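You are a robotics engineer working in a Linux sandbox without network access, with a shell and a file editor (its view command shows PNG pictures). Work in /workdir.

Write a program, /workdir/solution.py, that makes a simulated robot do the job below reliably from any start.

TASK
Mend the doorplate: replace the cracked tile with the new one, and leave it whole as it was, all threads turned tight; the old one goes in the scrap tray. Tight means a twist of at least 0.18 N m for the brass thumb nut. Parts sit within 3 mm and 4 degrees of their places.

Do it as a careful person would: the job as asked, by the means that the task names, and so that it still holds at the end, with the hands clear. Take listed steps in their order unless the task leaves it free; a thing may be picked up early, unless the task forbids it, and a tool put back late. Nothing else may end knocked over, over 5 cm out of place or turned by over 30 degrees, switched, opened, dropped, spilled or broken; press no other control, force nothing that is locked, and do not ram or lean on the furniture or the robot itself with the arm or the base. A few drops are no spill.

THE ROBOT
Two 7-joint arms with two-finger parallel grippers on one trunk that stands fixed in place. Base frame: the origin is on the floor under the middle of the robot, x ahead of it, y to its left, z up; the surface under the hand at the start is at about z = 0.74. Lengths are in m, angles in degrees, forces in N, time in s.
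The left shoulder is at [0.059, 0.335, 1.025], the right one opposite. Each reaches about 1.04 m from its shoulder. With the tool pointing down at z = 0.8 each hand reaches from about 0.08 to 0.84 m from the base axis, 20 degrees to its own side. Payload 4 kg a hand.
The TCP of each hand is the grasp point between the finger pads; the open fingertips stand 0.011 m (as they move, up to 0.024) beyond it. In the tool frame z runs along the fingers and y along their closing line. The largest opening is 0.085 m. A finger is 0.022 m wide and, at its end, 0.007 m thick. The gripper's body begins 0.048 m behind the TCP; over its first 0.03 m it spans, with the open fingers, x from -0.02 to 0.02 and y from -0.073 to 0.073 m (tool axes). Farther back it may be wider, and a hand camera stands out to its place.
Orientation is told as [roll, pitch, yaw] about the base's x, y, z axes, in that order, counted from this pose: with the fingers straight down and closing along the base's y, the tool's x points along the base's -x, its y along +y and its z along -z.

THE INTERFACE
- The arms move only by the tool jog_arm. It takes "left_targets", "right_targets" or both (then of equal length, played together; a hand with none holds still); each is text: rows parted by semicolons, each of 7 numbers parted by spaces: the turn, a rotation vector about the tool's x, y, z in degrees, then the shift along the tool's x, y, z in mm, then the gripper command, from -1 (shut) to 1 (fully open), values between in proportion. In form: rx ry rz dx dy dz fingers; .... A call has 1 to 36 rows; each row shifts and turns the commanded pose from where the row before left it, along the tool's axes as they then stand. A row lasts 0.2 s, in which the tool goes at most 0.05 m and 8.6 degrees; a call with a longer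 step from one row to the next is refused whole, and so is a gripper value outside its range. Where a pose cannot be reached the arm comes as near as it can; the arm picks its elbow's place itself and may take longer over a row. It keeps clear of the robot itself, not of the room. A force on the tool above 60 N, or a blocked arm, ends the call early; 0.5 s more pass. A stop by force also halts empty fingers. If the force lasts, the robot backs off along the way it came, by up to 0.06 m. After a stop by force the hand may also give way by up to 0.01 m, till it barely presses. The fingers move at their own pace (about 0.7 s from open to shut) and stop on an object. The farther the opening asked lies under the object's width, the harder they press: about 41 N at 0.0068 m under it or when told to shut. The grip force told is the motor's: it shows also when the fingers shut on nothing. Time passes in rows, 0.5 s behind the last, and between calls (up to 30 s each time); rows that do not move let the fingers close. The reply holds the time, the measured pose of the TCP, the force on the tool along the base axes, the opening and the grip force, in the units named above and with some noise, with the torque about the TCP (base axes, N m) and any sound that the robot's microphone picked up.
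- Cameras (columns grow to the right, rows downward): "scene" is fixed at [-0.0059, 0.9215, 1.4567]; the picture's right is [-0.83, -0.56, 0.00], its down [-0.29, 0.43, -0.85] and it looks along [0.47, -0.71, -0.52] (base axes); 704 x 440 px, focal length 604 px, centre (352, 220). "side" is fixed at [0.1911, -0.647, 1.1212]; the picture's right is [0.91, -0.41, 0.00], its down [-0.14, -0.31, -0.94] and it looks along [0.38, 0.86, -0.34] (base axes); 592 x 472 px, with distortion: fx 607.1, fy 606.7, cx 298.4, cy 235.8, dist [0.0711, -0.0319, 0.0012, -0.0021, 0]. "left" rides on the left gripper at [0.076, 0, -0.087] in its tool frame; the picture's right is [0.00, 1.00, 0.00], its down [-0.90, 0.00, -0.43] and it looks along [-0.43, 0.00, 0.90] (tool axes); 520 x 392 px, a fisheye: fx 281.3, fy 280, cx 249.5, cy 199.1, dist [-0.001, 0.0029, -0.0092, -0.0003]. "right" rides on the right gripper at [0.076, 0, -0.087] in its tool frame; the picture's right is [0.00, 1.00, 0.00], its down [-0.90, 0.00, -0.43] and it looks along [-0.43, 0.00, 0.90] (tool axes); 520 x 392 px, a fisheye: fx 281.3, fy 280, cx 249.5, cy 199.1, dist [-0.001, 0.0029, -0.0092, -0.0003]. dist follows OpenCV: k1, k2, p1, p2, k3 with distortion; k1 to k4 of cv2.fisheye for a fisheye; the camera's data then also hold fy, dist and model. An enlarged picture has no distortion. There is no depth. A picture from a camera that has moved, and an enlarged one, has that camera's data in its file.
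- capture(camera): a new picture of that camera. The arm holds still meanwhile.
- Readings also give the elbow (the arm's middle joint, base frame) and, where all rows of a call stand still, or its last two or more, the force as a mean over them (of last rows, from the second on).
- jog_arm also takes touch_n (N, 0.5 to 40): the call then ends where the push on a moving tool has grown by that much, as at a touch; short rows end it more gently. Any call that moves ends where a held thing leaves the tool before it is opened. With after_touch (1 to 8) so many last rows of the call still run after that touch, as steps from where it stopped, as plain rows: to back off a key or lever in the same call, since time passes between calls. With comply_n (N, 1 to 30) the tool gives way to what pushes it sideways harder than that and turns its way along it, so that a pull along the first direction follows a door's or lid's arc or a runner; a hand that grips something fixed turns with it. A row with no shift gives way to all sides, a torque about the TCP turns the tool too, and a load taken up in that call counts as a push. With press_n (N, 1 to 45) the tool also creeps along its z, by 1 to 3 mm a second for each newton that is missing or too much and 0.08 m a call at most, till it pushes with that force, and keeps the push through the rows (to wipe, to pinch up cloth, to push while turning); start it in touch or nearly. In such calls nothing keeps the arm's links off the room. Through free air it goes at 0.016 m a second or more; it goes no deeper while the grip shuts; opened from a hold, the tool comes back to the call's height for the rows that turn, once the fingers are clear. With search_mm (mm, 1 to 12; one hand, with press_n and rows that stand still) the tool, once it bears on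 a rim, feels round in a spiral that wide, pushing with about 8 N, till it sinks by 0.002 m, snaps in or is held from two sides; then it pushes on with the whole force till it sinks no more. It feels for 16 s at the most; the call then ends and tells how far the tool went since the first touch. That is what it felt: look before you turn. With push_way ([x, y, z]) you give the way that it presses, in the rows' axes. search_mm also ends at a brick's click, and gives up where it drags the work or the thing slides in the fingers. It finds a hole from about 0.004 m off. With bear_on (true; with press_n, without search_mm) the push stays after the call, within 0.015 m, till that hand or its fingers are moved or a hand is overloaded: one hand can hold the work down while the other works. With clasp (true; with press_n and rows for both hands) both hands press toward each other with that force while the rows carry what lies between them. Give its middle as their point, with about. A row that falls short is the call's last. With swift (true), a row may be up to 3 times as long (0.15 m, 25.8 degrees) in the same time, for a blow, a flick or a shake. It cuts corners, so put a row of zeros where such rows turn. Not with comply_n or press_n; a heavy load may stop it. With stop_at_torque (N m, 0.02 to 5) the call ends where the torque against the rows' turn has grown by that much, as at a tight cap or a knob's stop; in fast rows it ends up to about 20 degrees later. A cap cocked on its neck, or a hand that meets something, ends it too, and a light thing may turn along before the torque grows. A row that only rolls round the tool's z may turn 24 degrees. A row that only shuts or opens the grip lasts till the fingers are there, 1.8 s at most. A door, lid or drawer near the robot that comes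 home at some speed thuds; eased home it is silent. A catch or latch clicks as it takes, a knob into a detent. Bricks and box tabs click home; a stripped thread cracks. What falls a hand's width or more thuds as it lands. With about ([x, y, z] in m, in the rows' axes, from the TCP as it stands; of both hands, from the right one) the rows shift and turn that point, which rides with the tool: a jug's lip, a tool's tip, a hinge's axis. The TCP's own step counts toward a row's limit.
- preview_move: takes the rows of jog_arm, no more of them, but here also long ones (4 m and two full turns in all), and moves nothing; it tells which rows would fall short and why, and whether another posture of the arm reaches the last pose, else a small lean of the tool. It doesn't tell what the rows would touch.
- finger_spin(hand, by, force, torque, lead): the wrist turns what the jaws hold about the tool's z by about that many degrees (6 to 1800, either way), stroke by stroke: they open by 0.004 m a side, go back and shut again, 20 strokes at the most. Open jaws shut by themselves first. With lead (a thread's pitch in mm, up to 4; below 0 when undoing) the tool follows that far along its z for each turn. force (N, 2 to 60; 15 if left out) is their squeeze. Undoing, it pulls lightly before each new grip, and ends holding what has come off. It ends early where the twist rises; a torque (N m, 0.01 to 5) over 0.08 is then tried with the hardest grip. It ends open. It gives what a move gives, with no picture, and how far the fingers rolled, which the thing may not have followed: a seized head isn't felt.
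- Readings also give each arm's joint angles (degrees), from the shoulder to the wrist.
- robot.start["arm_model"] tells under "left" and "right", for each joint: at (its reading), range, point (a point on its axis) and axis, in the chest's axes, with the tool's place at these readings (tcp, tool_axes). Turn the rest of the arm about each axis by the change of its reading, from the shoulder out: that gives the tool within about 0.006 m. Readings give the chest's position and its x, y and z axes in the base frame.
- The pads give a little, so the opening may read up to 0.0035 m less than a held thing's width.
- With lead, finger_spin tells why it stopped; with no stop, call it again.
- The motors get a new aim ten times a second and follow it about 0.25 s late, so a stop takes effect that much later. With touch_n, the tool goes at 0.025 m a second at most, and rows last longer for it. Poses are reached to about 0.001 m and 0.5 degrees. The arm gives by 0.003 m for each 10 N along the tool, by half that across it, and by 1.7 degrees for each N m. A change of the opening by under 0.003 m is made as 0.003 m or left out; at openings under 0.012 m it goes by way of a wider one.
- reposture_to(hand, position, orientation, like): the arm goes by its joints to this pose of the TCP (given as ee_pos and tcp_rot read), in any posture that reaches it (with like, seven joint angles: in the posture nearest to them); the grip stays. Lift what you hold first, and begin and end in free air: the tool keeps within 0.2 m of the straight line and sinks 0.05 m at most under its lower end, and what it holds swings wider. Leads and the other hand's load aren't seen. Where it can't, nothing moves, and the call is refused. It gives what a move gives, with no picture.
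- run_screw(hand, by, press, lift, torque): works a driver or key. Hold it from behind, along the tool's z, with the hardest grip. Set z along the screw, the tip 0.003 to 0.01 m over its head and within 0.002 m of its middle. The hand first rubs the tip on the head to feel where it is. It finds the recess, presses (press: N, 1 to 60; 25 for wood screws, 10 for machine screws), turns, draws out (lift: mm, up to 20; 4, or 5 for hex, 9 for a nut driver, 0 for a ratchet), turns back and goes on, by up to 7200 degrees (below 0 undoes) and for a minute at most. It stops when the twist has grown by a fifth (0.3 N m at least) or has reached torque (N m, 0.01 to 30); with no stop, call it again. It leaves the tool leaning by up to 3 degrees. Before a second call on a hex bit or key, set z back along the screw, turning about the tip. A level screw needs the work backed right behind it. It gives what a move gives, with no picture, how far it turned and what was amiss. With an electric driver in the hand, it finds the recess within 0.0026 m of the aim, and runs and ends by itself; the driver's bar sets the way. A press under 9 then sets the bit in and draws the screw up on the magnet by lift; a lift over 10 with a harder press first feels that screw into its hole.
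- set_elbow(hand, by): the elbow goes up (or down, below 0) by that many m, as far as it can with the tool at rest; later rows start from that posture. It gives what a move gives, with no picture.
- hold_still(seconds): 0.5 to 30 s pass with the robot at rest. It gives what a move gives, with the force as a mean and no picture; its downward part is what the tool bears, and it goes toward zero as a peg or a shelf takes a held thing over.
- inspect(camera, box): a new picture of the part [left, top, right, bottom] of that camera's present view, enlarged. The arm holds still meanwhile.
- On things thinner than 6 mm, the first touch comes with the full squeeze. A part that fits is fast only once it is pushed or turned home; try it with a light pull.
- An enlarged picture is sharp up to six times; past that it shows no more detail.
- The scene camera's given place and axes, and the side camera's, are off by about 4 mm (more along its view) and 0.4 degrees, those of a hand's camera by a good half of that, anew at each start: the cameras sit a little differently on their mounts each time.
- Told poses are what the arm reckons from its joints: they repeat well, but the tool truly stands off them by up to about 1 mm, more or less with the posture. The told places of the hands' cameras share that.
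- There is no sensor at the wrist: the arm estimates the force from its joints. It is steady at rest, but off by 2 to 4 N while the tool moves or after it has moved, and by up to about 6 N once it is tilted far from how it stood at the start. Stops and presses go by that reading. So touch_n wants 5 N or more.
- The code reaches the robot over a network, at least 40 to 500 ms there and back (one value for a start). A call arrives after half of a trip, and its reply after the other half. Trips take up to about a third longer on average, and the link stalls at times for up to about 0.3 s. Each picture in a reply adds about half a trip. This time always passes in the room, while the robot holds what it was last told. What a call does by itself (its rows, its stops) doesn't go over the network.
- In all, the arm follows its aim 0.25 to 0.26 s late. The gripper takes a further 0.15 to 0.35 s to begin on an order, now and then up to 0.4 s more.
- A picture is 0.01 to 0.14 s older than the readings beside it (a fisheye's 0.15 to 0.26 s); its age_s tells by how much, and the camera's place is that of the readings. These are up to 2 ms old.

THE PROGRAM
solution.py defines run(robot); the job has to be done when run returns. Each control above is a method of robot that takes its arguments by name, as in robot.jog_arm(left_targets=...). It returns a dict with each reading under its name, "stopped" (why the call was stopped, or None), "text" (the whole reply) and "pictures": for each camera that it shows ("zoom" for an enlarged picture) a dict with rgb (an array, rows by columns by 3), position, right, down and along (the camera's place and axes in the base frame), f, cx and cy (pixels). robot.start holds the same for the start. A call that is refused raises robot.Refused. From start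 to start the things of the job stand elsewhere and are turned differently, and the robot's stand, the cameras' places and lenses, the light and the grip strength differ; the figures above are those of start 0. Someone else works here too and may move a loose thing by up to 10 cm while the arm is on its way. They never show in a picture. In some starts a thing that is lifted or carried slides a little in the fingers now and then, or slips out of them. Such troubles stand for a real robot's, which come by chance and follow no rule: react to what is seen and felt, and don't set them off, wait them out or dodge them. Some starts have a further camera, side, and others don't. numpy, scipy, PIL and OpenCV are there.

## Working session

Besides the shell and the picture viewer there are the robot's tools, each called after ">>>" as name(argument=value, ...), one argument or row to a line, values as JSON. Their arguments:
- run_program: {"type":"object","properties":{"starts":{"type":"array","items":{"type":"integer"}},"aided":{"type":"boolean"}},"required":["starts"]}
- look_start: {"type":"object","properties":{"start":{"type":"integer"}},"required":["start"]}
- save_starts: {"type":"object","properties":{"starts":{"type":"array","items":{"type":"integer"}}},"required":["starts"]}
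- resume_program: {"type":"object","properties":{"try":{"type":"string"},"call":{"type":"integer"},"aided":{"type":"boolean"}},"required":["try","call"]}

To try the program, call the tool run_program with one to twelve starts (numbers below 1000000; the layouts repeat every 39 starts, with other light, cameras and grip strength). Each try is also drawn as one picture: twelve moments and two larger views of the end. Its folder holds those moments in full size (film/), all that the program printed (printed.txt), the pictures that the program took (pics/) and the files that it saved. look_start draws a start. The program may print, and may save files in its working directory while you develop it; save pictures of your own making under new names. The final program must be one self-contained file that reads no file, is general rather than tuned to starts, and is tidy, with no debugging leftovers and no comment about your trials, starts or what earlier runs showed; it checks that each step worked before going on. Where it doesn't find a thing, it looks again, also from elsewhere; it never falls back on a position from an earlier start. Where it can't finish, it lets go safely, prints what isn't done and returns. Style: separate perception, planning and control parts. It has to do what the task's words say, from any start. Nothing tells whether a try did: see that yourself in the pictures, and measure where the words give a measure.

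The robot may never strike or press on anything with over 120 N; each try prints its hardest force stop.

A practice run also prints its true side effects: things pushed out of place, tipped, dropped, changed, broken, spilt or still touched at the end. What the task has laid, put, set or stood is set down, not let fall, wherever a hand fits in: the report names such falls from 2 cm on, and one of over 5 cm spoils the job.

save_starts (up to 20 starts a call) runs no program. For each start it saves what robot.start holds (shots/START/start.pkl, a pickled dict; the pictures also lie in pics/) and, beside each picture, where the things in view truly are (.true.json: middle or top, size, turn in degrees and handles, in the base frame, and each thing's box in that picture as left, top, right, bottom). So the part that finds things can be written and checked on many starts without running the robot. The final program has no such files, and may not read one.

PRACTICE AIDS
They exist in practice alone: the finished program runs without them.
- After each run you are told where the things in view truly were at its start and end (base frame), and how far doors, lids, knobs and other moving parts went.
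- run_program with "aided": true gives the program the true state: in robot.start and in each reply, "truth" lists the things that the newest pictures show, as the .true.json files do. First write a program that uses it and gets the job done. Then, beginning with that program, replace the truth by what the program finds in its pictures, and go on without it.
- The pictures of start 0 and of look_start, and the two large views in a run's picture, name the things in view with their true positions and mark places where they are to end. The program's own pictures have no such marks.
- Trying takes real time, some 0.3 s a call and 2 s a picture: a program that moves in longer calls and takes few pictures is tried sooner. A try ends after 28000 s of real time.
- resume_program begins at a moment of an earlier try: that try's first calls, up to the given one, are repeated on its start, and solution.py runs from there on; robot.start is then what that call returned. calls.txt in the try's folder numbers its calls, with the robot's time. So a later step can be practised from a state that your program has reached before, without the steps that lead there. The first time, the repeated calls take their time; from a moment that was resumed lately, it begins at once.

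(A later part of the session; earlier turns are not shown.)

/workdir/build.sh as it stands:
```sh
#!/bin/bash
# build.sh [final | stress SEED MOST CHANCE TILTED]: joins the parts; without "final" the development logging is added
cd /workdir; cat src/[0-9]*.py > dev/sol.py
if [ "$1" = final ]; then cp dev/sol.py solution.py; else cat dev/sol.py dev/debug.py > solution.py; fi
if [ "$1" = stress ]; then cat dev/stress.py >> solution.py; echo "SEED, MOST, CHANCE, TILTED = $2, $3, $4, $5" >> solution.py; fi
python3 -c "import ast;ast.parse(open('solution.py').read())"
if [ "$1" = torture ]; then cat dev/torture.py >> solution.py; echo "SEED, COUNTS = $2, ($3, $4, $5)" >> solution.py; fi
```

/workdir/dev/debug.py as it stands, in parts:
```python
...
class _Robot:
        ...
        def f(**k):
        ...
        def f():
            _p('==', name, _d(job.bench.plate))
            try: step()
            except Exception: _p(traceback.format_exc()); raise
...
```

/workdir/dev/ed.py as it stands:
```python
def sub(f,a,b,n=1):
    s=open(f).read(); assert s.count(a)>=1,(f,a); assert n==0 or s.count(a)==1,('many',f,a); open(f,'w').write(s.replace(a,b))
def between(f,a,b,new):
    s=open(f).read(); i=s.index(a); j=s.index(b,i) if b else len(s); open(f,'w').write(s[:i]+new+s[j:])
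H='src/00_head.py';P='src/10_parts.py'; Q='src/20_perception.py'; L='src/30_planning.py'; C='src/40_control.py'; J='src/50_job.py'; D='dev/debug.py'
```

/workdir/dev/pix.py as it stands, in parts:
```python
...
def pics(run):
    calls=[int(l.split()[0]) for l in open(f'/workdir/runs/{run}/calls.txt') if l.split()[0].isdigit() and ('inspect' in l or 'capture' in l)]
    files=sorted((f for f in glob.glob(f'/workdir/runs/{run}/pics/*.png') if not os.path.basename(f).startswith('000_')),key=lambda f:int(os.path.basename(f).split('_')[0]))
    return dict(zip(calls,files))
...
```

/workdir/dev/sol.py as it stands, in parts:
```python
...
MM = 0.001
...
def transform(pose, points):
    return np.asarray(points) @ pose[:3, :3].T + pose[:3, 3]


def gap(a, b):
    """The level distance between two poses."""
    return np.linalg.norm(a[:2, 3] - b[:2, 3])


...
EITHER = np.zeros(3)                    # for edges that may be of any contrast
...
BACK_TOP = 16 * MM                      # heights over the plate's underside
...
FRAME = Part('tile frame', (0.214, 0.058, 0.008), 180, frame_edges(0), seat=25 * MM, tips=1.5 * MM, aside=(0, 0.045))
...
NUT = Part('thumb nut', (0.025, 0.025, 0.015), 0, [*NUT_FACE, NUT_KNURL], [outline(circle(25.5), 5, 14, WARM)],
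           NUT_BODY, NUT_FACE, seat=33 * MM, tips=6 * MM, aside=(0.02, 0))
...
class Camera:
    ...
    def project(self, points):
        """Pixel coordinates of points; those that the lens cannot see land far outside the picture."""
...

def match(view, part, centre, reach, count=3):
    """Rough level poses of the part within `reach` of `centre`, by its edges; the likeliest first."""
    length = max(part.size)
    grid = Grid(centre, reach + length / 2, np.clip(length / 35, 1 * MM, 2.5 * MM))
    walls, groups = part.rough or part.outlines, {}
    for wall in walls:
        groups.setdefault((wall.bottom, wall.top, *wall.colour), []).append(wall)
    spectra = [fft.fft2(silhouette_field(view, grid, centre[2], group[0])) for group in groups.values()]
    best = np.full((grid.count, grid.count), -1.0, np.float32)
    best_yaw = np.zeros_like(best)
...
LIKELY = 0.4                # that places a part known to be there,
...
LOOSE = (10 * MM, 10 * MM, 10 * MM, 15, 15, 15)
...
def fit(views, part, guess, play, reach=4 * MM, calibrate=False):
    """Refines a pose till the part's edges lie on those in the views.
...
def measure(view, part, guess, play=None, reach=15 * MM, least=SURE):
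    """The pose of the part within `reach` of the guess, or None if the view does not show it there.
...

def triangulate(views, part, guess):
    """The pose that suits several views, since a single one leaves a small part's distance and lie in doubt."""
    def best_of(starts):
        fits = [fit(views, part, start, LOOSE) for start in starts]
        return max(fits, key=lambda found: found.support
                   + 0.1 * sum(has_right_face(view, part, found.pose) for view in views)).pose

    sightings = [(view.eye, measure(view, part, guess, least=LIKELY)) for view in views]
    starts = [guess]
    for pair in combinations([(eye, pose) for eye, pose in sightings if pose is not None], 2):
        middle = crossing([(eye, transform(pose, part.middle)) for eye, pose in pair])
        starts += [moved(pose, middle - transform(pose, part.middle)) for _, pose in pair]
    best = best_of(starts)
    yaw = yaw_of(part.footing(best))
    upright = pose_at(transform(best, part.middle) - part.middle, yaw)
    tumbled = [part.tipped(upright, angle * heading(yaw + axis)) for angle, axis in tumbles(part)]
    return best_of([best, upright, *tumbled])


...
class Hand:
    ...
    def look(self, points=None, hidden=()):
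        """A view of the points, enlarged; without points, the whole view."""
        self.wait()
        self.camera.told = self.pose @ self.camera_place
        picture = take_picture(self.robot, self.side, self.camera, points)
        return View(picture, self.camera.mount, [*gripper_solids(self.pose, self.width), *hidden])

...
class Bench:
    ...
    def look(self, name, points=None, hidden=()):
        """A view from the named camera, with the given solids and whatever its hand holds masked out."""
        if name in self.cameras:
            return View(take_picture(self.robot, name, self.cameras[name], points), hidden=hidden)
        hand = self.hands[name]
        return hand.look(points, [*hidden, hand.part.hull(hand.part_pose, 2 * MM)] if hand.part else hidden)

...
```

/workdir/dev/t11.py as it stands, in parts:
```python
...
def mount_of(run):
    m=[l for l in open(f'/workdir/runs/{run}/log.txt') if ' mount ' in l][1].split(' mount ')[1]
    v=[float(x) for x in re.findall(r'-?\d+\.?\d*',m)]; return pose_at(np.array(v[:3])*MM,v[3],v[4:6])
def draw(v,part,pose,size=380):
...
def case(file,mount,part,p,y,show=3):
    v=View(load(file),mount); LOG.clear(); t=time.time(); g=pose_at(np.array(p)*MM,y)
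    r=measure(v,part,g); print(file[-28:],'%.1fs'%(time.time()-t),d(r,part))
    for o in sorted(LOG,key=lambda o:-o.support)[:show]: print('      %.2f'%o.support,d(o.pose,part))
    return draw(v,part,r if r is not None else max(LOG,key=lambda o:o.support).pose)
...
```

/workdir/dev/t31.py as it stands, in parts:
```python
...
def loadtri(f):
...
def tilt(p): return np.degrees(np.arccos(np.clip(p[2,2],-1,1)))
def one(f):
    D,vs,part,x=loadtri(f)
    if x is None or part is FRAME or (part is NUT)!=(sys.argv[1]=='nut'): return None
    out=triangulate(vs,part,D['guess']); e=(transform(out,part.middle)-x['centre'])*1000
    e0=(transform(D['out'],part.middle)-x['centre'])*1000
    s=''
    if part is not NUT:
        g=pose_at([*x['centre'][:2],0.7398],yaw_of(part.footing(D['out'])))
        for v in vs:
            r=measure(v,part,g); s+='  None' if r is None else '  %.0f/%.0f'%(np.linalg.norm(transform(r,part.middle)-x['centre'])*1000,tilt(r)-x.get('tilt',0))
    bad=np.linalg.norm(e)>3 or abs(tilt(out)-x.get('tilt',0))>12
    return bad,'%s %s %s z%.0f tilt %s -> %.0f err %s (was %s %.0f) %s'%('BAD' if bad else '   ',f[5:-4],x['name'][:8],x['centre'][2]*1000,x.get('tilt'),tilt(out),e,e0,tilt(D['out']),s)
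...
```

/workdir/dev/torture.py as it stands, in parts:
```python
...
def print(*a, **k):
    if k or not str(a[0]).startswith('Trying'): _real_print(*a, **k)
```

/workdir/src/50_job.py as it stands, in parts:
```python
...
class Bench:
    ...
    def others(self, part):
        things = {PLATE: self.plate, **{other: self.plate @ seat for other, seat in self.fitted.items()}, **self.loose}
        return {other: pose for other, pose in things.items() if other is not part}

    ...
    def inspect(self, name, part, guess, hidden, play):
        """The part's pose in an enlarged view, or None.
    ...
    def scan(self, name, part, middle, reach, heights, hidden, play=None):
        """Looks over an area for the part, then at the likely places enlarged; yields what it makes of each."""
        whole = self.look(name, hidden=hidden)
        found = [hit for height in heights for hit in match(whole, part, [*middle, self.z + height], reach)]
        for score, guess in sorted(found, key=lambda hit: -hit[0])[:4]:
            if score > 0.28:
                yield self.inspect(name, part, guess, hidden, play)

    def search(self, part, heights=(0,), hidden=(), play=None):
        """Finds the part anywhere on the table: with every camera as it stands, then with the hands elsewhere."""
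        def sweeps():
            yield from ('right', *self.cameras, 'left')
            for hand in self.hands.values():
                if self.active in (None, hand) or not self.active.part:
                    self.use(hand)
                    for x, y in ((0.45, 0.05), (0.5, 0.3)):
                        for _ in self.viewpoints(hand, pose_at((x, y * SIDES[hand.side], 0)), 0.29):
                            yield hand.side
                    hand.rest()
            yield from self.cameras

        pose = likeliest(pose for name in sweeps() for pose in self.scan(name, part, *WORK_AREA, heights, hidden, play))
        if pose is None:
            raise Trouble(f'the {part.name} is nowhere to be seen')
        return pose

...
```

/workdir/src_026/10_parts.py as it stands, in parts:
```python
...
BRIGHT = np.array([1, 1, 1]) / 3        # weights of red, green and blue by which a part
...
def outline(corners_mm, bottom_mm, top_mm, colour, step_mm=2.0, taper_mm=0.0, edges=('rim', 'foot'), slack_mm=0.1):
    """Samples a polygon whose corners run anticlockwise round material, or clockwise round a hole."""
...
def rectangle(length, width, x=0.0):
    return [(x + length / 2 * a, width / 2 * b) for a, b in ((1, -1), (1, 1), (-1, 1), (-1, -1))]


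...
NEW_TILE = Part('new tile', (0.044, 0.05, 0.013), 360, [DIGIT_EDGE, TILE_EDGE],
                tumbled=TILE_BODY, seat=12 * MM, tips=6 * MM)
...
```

```bash
cd /workdir; cat > dev/t32.py <<'EOF'
from t11 import *
run='027_start18'; M=mount_of(run); P=pics(run)
ims=[case(P[c],M,NEW_TILE,(681,-158,739.7),y,3) for c,y in ((761,0),(771,0),(742,0),(755,0))]
cv2.imwrite('/workdir/pics/m1.png',np.hstack(ims))
EOF
export OMP_NUM_THREADS=1 OPENBLAS_NUM_THREADS=1
for col in BRIGHT EITHER; do
python3 - <<EOF
import re
s=open('src/10_parts.py').read()
s=re.sub(r"TILE_BODY = \[.*?\]\n(?=\nPLATE)", "TILE_BODY = [outline(rectangle(44.2, 50.2), 0.3, 12.7, BRIGHT, edges=('rim', 'foot', 'sides'), slack_mm=0.2),\n             outline(rectangle(43.4, 49.4), 0, 0, $col, slack_mm=0.2)]\n", s, flags=re.S)
open('src/10_parts.py','w').write(s)
EOF
./build.sh; echo $col; (cd dev; python3 t32.py); python3 dev/t31.py tile; done; grep -A1 "^TILE_BODY" src/10_parts.py
```

```text
BRIGHT
27_start18/pics/821_zoom.png 0.6s mid [ 679.1 -159.5  745.7] low 739.2 up[ -0.   0. -10.] foot y-89 t[0. 0.]
      0.99 mid [ 680.1 -158.5  743.1] low 735.7 up[  0.2   0.2 -10. ] foot y-89 t[ 1.  -1.3]
      0.99 mid [ 679.2 -159.4  745.4] low 738.9 up[  0.   0. -10.] foot y-89 t[ 0.1 -0. ]
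      0.97 mid [ 679.1 -159.5  745.7] low 739.2 up[ -0.   0. -10.] foot y-89 t[0. 0.]
27_start18/pics/832_zoom.png 0.6s mid [ 679.1 -159.5  745.7] low 739.2 up[ -0.   0. -10.] foot y-89 t[0. 0.]
      0.99 mid [ 680.2 -158.5  742.9] low 735.5 up[  0.2   0.2 -10. ] foot y-89 t[ 1.  -1.2]
      0.99 mid [ 679.2 -159.4  745.4] low 738.8 up[  0.   0. -10.] foot y-89 t[ 0.1 -0. ]
      0.96 mid [ 679.1 -159.5  745.7] low 739.2 up[ -0.   0. -10.] foot y-89 t[0. 0.]
7_start18/pics/802_right.png 0.5s mid [ 679.9 -159.9  746. ] low 739.5 up[  0.   0. -10.] foot y91 t[ 0. -0.]
      1.00 mid [ 679.9 -159.9  746. ] low 739.5 up[  0.   0. -10.] foot y91 t[ 0. -0.]
      1.00 mid [ 679.9 -160.   745.5] low 738.3 up[  0.3  -0.  -10. ] foot y91 t[-0.  -1.5]
      1.00 mid [ 679.9 -159.9  746. ] low 739.5 up[  0.   0. -10.] foot y91 t[ 0. -0.]
7_start18/pics/815_right.png 0.5s mid [ 679.1 -160.3  746.3] low 739.8 up[  0.  -0. -10.] foot y91 t[-0. -0.]
      0.75 mid [ 679.1 -160.3  746.3] low 739.8 up[  0.  -0. -10.] foot y91 t[-0. -0.]
      0.75 mid [ 678.9 -160.5  746.7] low 740.1 up[ -0.   -0.1 -10. ] foot y91 t[-0.3  0.1]
      0.75 mid [ 679.1 -160.3  746.3] low 739.8 up[  0.  -0. -10.] foot y91 t[-0. -0.]
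BAD 027_start16/tri10 new tile z767 tilt 166 -> 87 err [-354.6 -195.    17.8] (was [-353.9 -193.5   10.7] 86)   None  None  None
    027_start16/tri11 new tile z767 tilt 166 -> 166 err [-0.6  1.1  0. ] (was [-0.5  0.9  0.5] 165)   4/1  3/-0  1/-0
    027_start16/tri12 new tile z767 tilt 166 -> 166 err [-0.7  0.8  1. ] (was [-0.6  0.5  1.1] 163)   2/1  None  2/-0
    027_start18/tri05 new tile z758 tilt 0 -> 1 err [-0.2 -1.3  1.6] (was [-0.2 -1.3  1.6] 1)   6/1  3/1  1/0
    027_start8/tri06 new tile z768 tilt 18 -> 17 err [0.2 0.5 0.7] (was [0.2 0.5 0.7] 17)   2/-1  1/-1  1/-0
    027_start8/tri07 new tile z746 tilt 180 -> 179 err [ 0.  -0.   0.9] (was [-0.1  0.5  0.2] 177)   1/-0  1/-0  1/-0
    027_start8/tri08 new tile z746 tilt 180 -> 180 err [-1.2 -0.7  0.6] (was [-0.8 -1.3  0.9] 174)   1/-0  2/-0  3/-3
    027_start8/tri09 new tile z746 tilt 180 -> 180 err [-1.1 -0.6  0.4] (was [-0.9 -1.   0.6] 176)   1/-0  2/-0  4/-3
8 bad 1
EITHER
27_start18/pics/821_zoom.png 0.6s mid [ 679.1 -159.5  745.7] low 739.2 up[ -0.   0. -10.] foot y-89 t[0. 0.]
      0.99 mid [ 680.1 -158.5  743.1] low 735.7 up[  0.2   0.2 -10. ] foot y-89 t[ 1.  -1.3]
      0.99 mid [ 679.2 -159.4  745.4] low 738.9 up[  0.   0. -10.] foot y-89 t[ 0.1 -0. ]
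      0.97 mid [ 679.1 -159.5  745.7] low 739.2 up[ -0.   0. -10.] foot y-89 t[0. 0.]
27_start18/pics/832_zoom.png 0.6s mid [ 679.1 -159.5  745.7] low 739.2 up[ -0.   0. -10.] foot y-89 t[0. 0.]
      0.99 mid [ 680.2 -158.5  742.9] low 735.5 up[  0.2   0.2 -10. ] foot y-89 t[ 1.  -1.2]
      0.99 mid [ 679.2 -159.4  745.4] low 738.8 up[  0.   0. -10.] foot y-89 t[ 0.1 -0. ]
      0.96 mid [ 679.1 -159.5  745.7] low 739.2 up[ -0.   0. -10.] foot y-89 t[0. 0.]
7_start18/pics/802_right.png 0.6s mid [ 679.9 -159.9  746. ] low 739.5 up[  0.   0. -10.] foot y91 t[ 0. -0.]
      1.00 mid [ 679.9 -159.9  746. ] low 739.5 up[  0.   0. -10.] foot y91 t[ 0. -0.]
      1.00 mid [ 679.9 -160.   745.5] low 738.3 up[  0.3  -0.  -10. ] foot y91 t[-0.  -1.5]
      1.00 mid [ 679.9 -159.9  746. ] low 739.5 up[  0.   0. -10.] foot y91 t[ 0. -0.]
7_start18/pics/815_right.png 0.5s mid [ 679.1 -160.3  746.3] low 739.8 up[  0.  -0. -10.] foot y91 t[-0. -0.]
      0.75 mid [ 679.1 -160.3  746.3] low 739.8 up[  0.  -0. -10.] foot y91 t[-0. -0.]
      0.75 mid [ 678.9 -160.5  746.7] low 740.1 up[ -0.   -0.1 -10. ] foot y91 t[-0.3  0.1]
      0.75 mid [ 679.1 -160.3  746.3] low 739.8 up[  0.  -0. -10.] foot y91 t[-0. -0.]
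BAD 027_start16/tri10 new tile z767 tilt 166 -> 92 err [-359.5 -191.    19. ] (was [-353.9 -193.5   10.7] 86)   None  None  None
    027_start16/tri11 new tile z767 tilt 166 -> 164 err [-0.6  1.   0.9] (was [-0.5  0.9  0.5] 165)   4/-4  3/-2  2/-1
    027_start16/tri12 new tile z767 tilt 166 -> 164 err [-0.7  0.6  1.1] (was [-0.6  0.5  1.1] 163)   None  None  2/2
    027_start18/tri05 new tile z758 tilt 0 -> 1 err [-0.2 -1.3  1.6] (was [-0.2 -1.3  1.6] 1)   6/1  3/1  1/0
    027_start8/tri06 new tile z768 tilt 18 -> 17 err [0.2 0.5 0.7] (was [0.2 0.5 0.7] 17)   2/-1  1/-1  1/-0
    027_start8/tri07 new tile z746 tilt 180 -> 179 err [ 0.  -0.   0.9] (was [-0.1  0.5  0.2] 177)   1/-0  1/-0  1/-0
    027_start8/tri08 new tile z746 tilt 180 -> 180 err [-1.2 -0.7  0.6] (was [-0.8 -1.3  0.9] 174)   1/-0  2/-0  3/-3
    027_start8/tri09 new tile z746 tilt 180 -> 180 err [-1.1 -0.6  0.4] (was [-0.9 -1.   0.6] 176)   1/-0  2/-0  4/-3
8 bad 1
TILE_BODY = [outline(rectangle(44.2, 50.2), 0.3, 12.7, BRIGHT, edges=('rim', 'foot', 'sides'), slack_mm=0.2),
             outline(rectangle(43.4, 49.4), 0, 0, EITHER, slack_mm=0.2)]
```

```bash
cd /workdir; python3 - <<'EOF'
import sys; sys.path.insert(0,'dev')
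from ed import *
sub(P,"outline(rectangle(43.4, 49.4), 0, 0, EITHER, slack_mm=0.2)]","outline(rectangle(43.4, 49.4), 0, 0, BRIGHT, slack_mm=0.2)]")
between(J,"        for score, guess in sorted(found, key=lambda hit: -hit[0])[:4]:","    def search(","""        guesses = []
        taken = [at for other, at in self.others(part).items() if other.size == part.size]
        for score, guess in sorted(found, key=lambda hit: -hit[0]):
            if score > 0.28 and not any(in_line(whole, guess, at, 0.3 * min(part.size[:2])) for at in taken + guesses):
                guesses.append(guess)
        for guess in guesses[:4]:
            yield self.inspect(name, part, guess, hidden, play)

""")
EOF
grep -n "def scan" -A14 src/50_job.py
```

```text
92:    def scan(self, name, part, middle, reach, heights, hidden, play=None):
93-        """Looks over an area for the part, then at the likely places enlarged; yields what it makes of each."""
94-        whole = self.look(name, hidden=hidden)
95-        found = [hit for height in heights for hit in match(whole, part, [*middle, self.z + height], reach)]
96-        guesses = []
97-        taken = [at for other, at in self.others(part).items() if other.size == part.size]
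98-        for score, guess in sorted(found, key=lambda hit: -hit[0]):
99-            if score > 0.28 and not any(in_line(whole, guess, at, 0.3 * min(part.size[:2])) for at in taken + guesses):
100-                guesses.append(guess)
101-        for guess in guesses[:4]:
102-            yield self.inspect(name, part, guess, hidden, play)
103-
104-    def search(self, part, heights=(0,), hidden=(), play=None):
105-        """Finds the part anywhere on the table: with every camera as it stands, then with the hands elsewhere."""
106-        def sweeps():
```

```bash
cd /workdir; python3 - <<'EOF'
import sys; sys.path.insert(0,'dev')
from ed import *
between(J,"""        whole = self.look(name, hidden=hidden)
""","    def search(","""        def promise(hit):
            known = any(gap(hit[1], at) < 0.012 for other, at in self.others(part).items() if other.size == part.size)
            return not known, hit[0]

        whole = self.look(name, hidden=hidden)
        found = [hit for height in heights for hit in match(whole, part, [*middle, self.z + height], reach, 4)]
        for _, guess in sorted((hit for hit in found if hit[0] > 0.28), key=promise, reverse=True)[:4]:
            yield self.inspect(name, part, guess, hidden, play)

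""")
sub(Q,"def match(view, part, centre, reach, count=3):\n    \"\"\"Rough level poses of the part within `reach` of `centre`, by its edges; the likeliest first.\"\"\"","def match(view, part, centre, reach, count):\n    \"\"\"Scores and rough level poses of the part within `reach` of `centre`, by its edges; the likeliest first.\"\"\"")
EOF
./build.sh; export OMP_NUM_THREADS=1 OPENBLAS_NUM_THREADS=1; time python3 dev/t31.py nut
```

```text
BAD 026_start16/tri01 brass th z747 tilt 180 -> 89 err [12.1  3.6 27.9] (was [12.1  3.6 27.9] 89) 
BAD 026_start21/tri01 brass th z780 tilt 0 -> 93 err [-1.9 24.9 -9.3] (was [-1.9 24.9 -9.3] 93) 
BAD 026_start21/tri06 brass th z747 tilt 180 -> 65 err [-49.1 -30.1   7.8] (was [-49.1 -30.1   7.8] 65) 
BAD 026_start21/tri07 brass th z747 tilt 180 -> 39 err [-0.1 -1.2 -5.4] (was [-0.1 -1.2 -5.4] 39) 
BAD 026_start23/tri09 brass th z785 tilt 46 -> 106 err [-19.8 -10.  -22.7] (was [-19.8 -10.  -22.7] 106) 
BAD 026_start6/tri01 brass th z783 tilt 23 -> 12 err [ -6.3  -4.  -15.7] (was [ -6.3  -4.  -15.7] 12) 
BAD 027_start13/tri02 brass th z783 tilt 24 -> 8 err [ -7.7  -7.  -23.1] (was [ -7.7  -7.  -23.1] 8) 
BAD 027_start13/tri03 brass th z783 tilt 24 -> 9 err [ -1.9   7.  -17.6] (was [ -1.9   7.  -17.6] 9) 
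BAD 027_start13/tri07 brass th z783 tilt 23 -> 32 err [-13.8 -14.9 -26.7] (was [-13.8 -14.9 -26.7] 32) 
BAD 027_start3/tri02 brass th z747 tilt 180 -> 101 err [-44.2 -16.4  25.6] (was [-44.2 -16.4  25.6] 101) 
BAD 027_start3/tri03 brass th z747 tilt 180 -> 99 err [-47.2 -14.7  25.6] (was [-47.2 -14.7  25.6] 99) 
BAD 027_start38/tri01 brass th z781 tilt 0 -> 86 err [-2.9  8.6 -8.2] (was [-2.9  8.6 -8.2] 86) 
BAD 027_start6/tri02 brass th z784 tilt 45 -> 79 err [-11.2 -20.1 -48.9] (was [-11.2 -20.1 -48.9] 79) 
191 bad 13
real	5m18.825s
user	10m31.757s
sys	0m0.762s
```

```bash
cd /workdir; cat > dev/t33.py <<'EOF'
from t31 import *
from t11 import draw
rows=[]
for n in sys.argv[1:]:
    D,vs,part,x=loadtri(f'runs/{n}.pkl'); ims=[]
    print(n,'guess',transform(D['guess'],part.middle)*1000,'%.0f'%tilt(D['guess']),'truth',np.array(x['centre'])*1000,x['tilt'])
    for v in vs:
        im=draw(v,part,D['out'],330); k=330/max(v.rgb.shape[:2]); c=(v.project(np.array(x['centre']))*k).astype(int)
        cv2.drawMarker(im,tuple(map(int,c)),(255,0,0),cv2.MARKER_CROSS,10); ims.append(im)
        r=measure(v,part,D['guess'],least=LIKELY); print('    ',None if r is None else (transform(r,part.middle)*1000,round(tilt(r))))
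    rows.append(np.hstack(ims))
h=(len(rows)+1)//2; rows+= [0*rows[0]]*(2*h-len(rows))
cv2.imwrite('pics/m1.png',np.hstack([np.vstack(rows[:h]),np.vstack(rows[h:])]))
EOF
export OMP_NUM_THREADS=1 OPENBLAS_NUM_THREADS=1; PYTHONPATH=dev python3 dev/t33.py 026_start21/tri01 027_start38/tri01 026_start6/tri01 027_start13/tri02 027_start13/tri03 027_start13/tri07 027_start6/tri02 026_start23/tri09
```

```text
Traceback (most recent call last):
  File "/workdir/dev/t33.py", line 1, in <module>
    from t31 import *
  File "/workdir/dev/t31.py", line 3, in <module>
    import sol; from sol import *
    ^^^^^^^^^^
  File "/workdir/dev/sol.py", line 13, in <module>
    import cv2
ModuleNotFoundError: No module named 'cv2'
```

View /workdir/pics/m1.png

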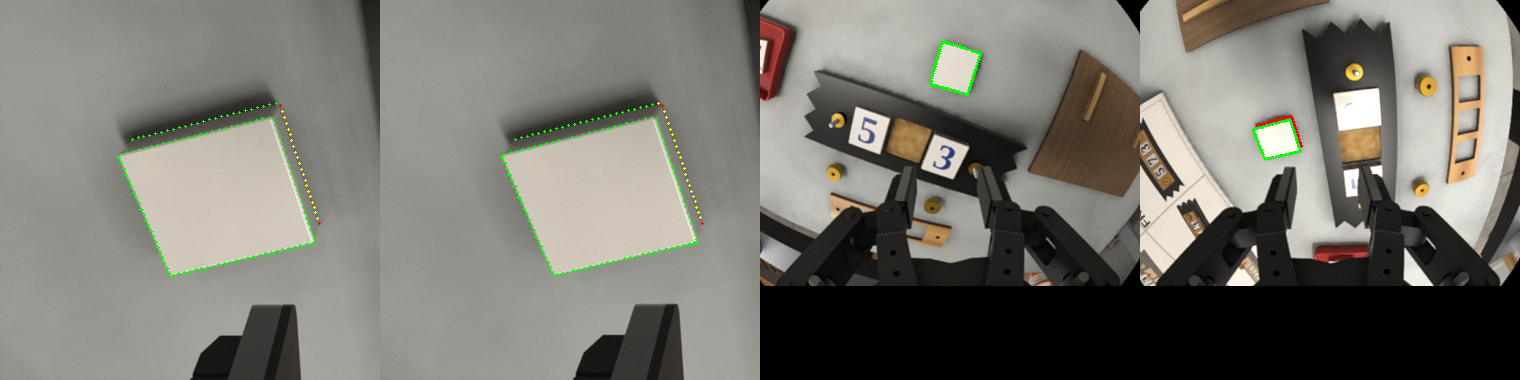

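```bash
cd /workdir; export OMP_NUM_THREADS=1 OPENBLAS_NUM_THREADS=1; python3 dev/t33.py 026_start21/tri01 027_start38/tri01 026_start6/tri01 027_start13/tri02 027_start13/tri03 027_start13/tri07 027_start6/tri02 026_start23/tri09
```

```text
026_start21/tri01 guess [395.9   8.5 756.7] 27 truth [400.  -6. 780.] 0
     (array([397.9,   1.5, 766.7]), 21)
     (array([398.2,  16.3, 762.5]), 90)
     (array([402.3,  18.3, 762.6]), 90)
027_start38/tri01 guess [487.2  48.  752.7] 79 truth [485.  45. 781.] 0
     (array([489.2,  54.4, 752.9]), 75)
     (array([473.5,  48.1, 747.8]), 93)
     (array([479.1,  61.2, 750.7]), 31)
026_start6/tri01 guess [474.   54.1 755.6] 36 truth [487.  61. 783.] 23
     (array([473.6,  52.5, 763.2]), 106)
     (array([478.5,  55.1, 761.1]), 36)
     (array([481.1,  60.9, 762. ]), 91)
027_start13/tri02 guess [526.    4.3 754.9] 27 truth [541.  10. 783.] 24
     (array([531.9,   0.7, 764.5]), 103)
     (array([530.8,   2.9, 755.7]), 0)
     None
027_start13/tri03 guess [541.9  18.9 763.9] 73 truth [541.  10. 783.] 24
     (array([535.8,  17.1, 765.3]), 105)
     (array([539.8,  19.5, 764. ]), 73)
     (array([539.8,  15.2, 770. ]), 22)
027_start13/tri07 guess [529.3   6.2 755.6] 35 truth [543.  14. 783.] 23
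     (array([526.8,  -8.6, 760.6]), 107)
     (array([536.8,  10.5, 768.5]), 20)
     None
027_start6/tri02 guess [477.4  62.7 756.9] 40 truth [492.  63. 784.] 45
     None
     (array([491.6,  62.3, 782.4]), 45)
     (array([469.3,  47.6, 765.2]), 107)
026_start23/tri09 guess [493.6 -75.9 757.6] 39 truth [508. -74. 785.] 46
     (array([486.4, -85.4, 763.9]), 106)
     (array([502. , -75.4, 773. ]), 37)
     (array([491.8, -83.6, 769. ]), 97)
```

View /workdir/pics/m1.png

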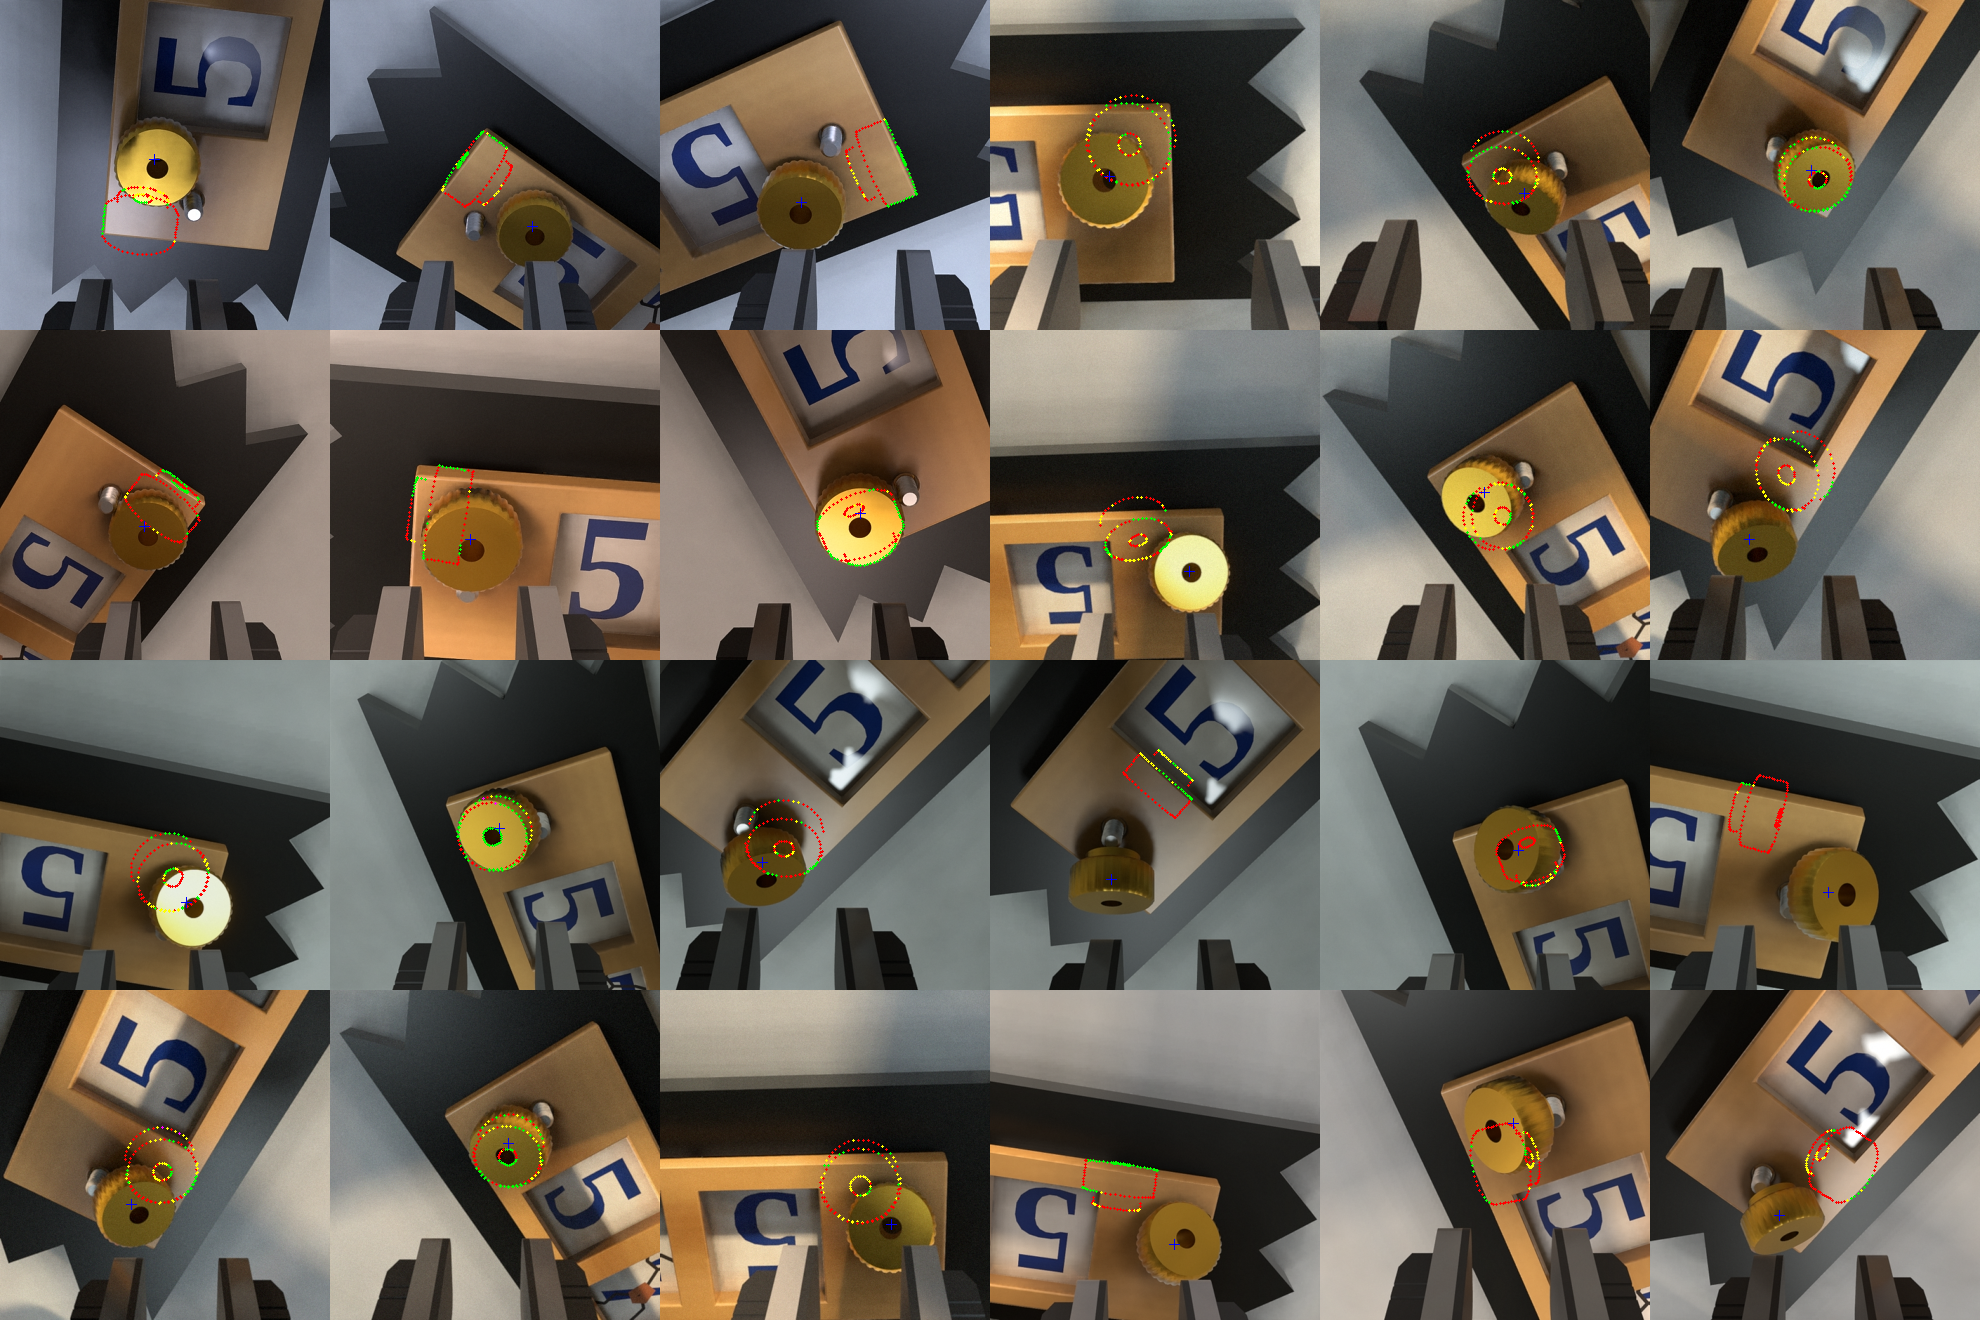

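```bash
cd /workdir; python3 - <<'EOF'
import sys; sys.path.insert(0,'dev')
from ed import *
sub(Q,'''def triangulate(views, part, guess):
    """The pose that suits several views, since a single one leaves a small part's distance and lie in doubt."""
''','''def triangulate(views, part, guess, levels):
    """The pose that suits several views, since a single one leaves a small part's distance and lie in doubt.

    `levels` are the heights of what it may lie on.
    """
''')
sub(Q,"    starts = [guess]\n    for pair in","    starts = [guess] + [pose for view in views for z in levels for _, pose in match(view, part, [*guess[:2, 3], z], 0.03, 1)]\n    for pair in")
sub('dev/t31.py',"out=triangulate(vs,part,D['guess'])","out=triangulate(vs,part,D['guess'],0.7398+np.array([0,BACK_TOP,NUT.seat]))")
EOF
./build.sh; export OMP_NUM_THREADS=1 OPENBLAS_NUM_THREADS=1; time python3 dev/t31.py nut
```

```text
BAD 026_start21/tri06 brass th z747 tilt 180 -> 65 err [-49.1 -30.1   7.8] (was [-49.1 -30.1   7.8] 65) 
BAD 026_start6/tri10 brass th z784 tilt 49 -> 15 err [ 0.2  4.  -6.9] (was [-0.5  0.3  0.8] 40) 
BAD 027_start3/tri02 brass th z747 tilt 180 -> 101 err [-44.2 -16.4  25.6] (was [-44.2 -16.4  25.6] 101) 
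BAD 027_start3/tri03 brass th z747 tilt 180 -> 99 err [-47.2 -14.7  25.6] (was [-47.2 -14.7  25.6] 99) 
191 bad 4
real	6m14.731s
user	12m23.695s
sys	0m0.477s
```

```bash
cd /workdir; cat > dev/t34.py <<'EOF'
from t31 import *
def one(f):
    D,vs,part,x=loadtri(f)
    if x is None or part is FRAME: return None
    out=D['out']; e=(transform(out,part.middle)-x['centre'])*1000
    bad=np.linalg.norm(e)>3 or abs(tilt(out)-x.get('tilt',0))>12
    return bad,round(fit(vs,part,out,LOOSE,2*MM).support,2),f[5:-4],x['tilt']
R=[r for r in map(one,sorted(glob.glob('runs/*/tri*.pkl'))) if r]
print([r[1:] for r in R if r[0]]); print(sorted(r[1:] for r in R if not r[0])[:20])
EOF
export OMP_NUM_THREADS=1 OPENBLAS_NUM_THREADS=1; python3 dev/t34.py; python3 dev/t33.py 026_start21/tri06 027_start3/tri02 026_start16/tri01 027_start16/tri10
```

```text
[(np.float64(0.24), '026_start16/tri01', 180), (np.float64(0.37), '026_start21/tri01', 0), (np.float64(0.25), '026_start21/tri06', 180), (np.float64(0.46), '026_start21/tri07', 180), (np.float64(0.29), '026_start23/tri09', 46), (np.float64(0.36), '026_start6/tri01', 23), (np.float64(0.31), '027_start13/tri02', 24), (np.float64(0.37), '027_start13/tri03', 24), (np.float64(0.27), '027_start13/tri07', 23), (np.float64(0.08), '027_start16/tri10', 166), (np.float64(0.31), '027_start3/tri02', 180), (np.float64(0.32), '027_start3/tri03', 180), (np.float64(0.35), '027_start38/tri01', 0), (np.float64(0.18), '027_start6/tri02', 45)]
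[(np.float64(0.51), '026_start6/tri10', 49), (np.float64(0.52), '026_start11/tri07', 90), (np.float64(0.52), '026_start3/tri01', 180), (np.float64(0.56), '027_start24/tri04', 180), (np.float64(0.58), '026_start16/tri03', 90), (np.float64(0.58), '027_start8/tri06', 18), (np.float64(0.59), '027_start6/tri01', 90), (np.float64(0.6), '027_start18/tri05', 0), (np.float64(0.6), '027_start8/tri03', 180), (np.float64(0.61), '027_start8/tri02', 90), (np.float64(0.62), '027_start0/tri01', 180), (np.float64(0.62), '027_start0/tri02', 180), (np.float64(0.63), '027_start0/tri06', 180), (np.float64(0.63), '027_start18/tri03', 180), (np.float64(0.64), '026_start11/tri08', 180), (np.float64(0.67), '026_start0/tri08', 90), (np.float64(0.67), '026_start16/tri02', 180), (np.float64(0.67), '026_start23/tri05', 180), (np.float64(0.67), '027_start11/tri04', 180), (np.float64(0.68), '026_start11/tri02', 0)]
026_start21/tri06 guess [413.  -39.7 753.9] 64 truth [463. -10. 747.] 180
     (array([393.8, -51.8, 759.7]), 102)
     (array([413.3, -38.9, 753.9]), 64)
     None
027_start3/tri02 guess [413.8 -27.8 747.7] 72 truth [452.  -6. 747.] 180
     (array([409.1, -16.5, 739.8]), 86)
     (array([401.5, -27.5, 748.9]), 103)
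     (array([416.4, -26. , 747.8]), 72)
026_start16/tri01 guess [492.3  43.4 783.4] 29 truth [479.  55. 747.] 180
     None
     (array([497. ,  62.4, 789.3]), 90)
     (array([486.3,  52. , 791.2]), 113)
027_start16/tri10 guess [ 203.  -193.3  779.7] 178 truth [557.   0. 767.] 166
     None
     None
     None
```

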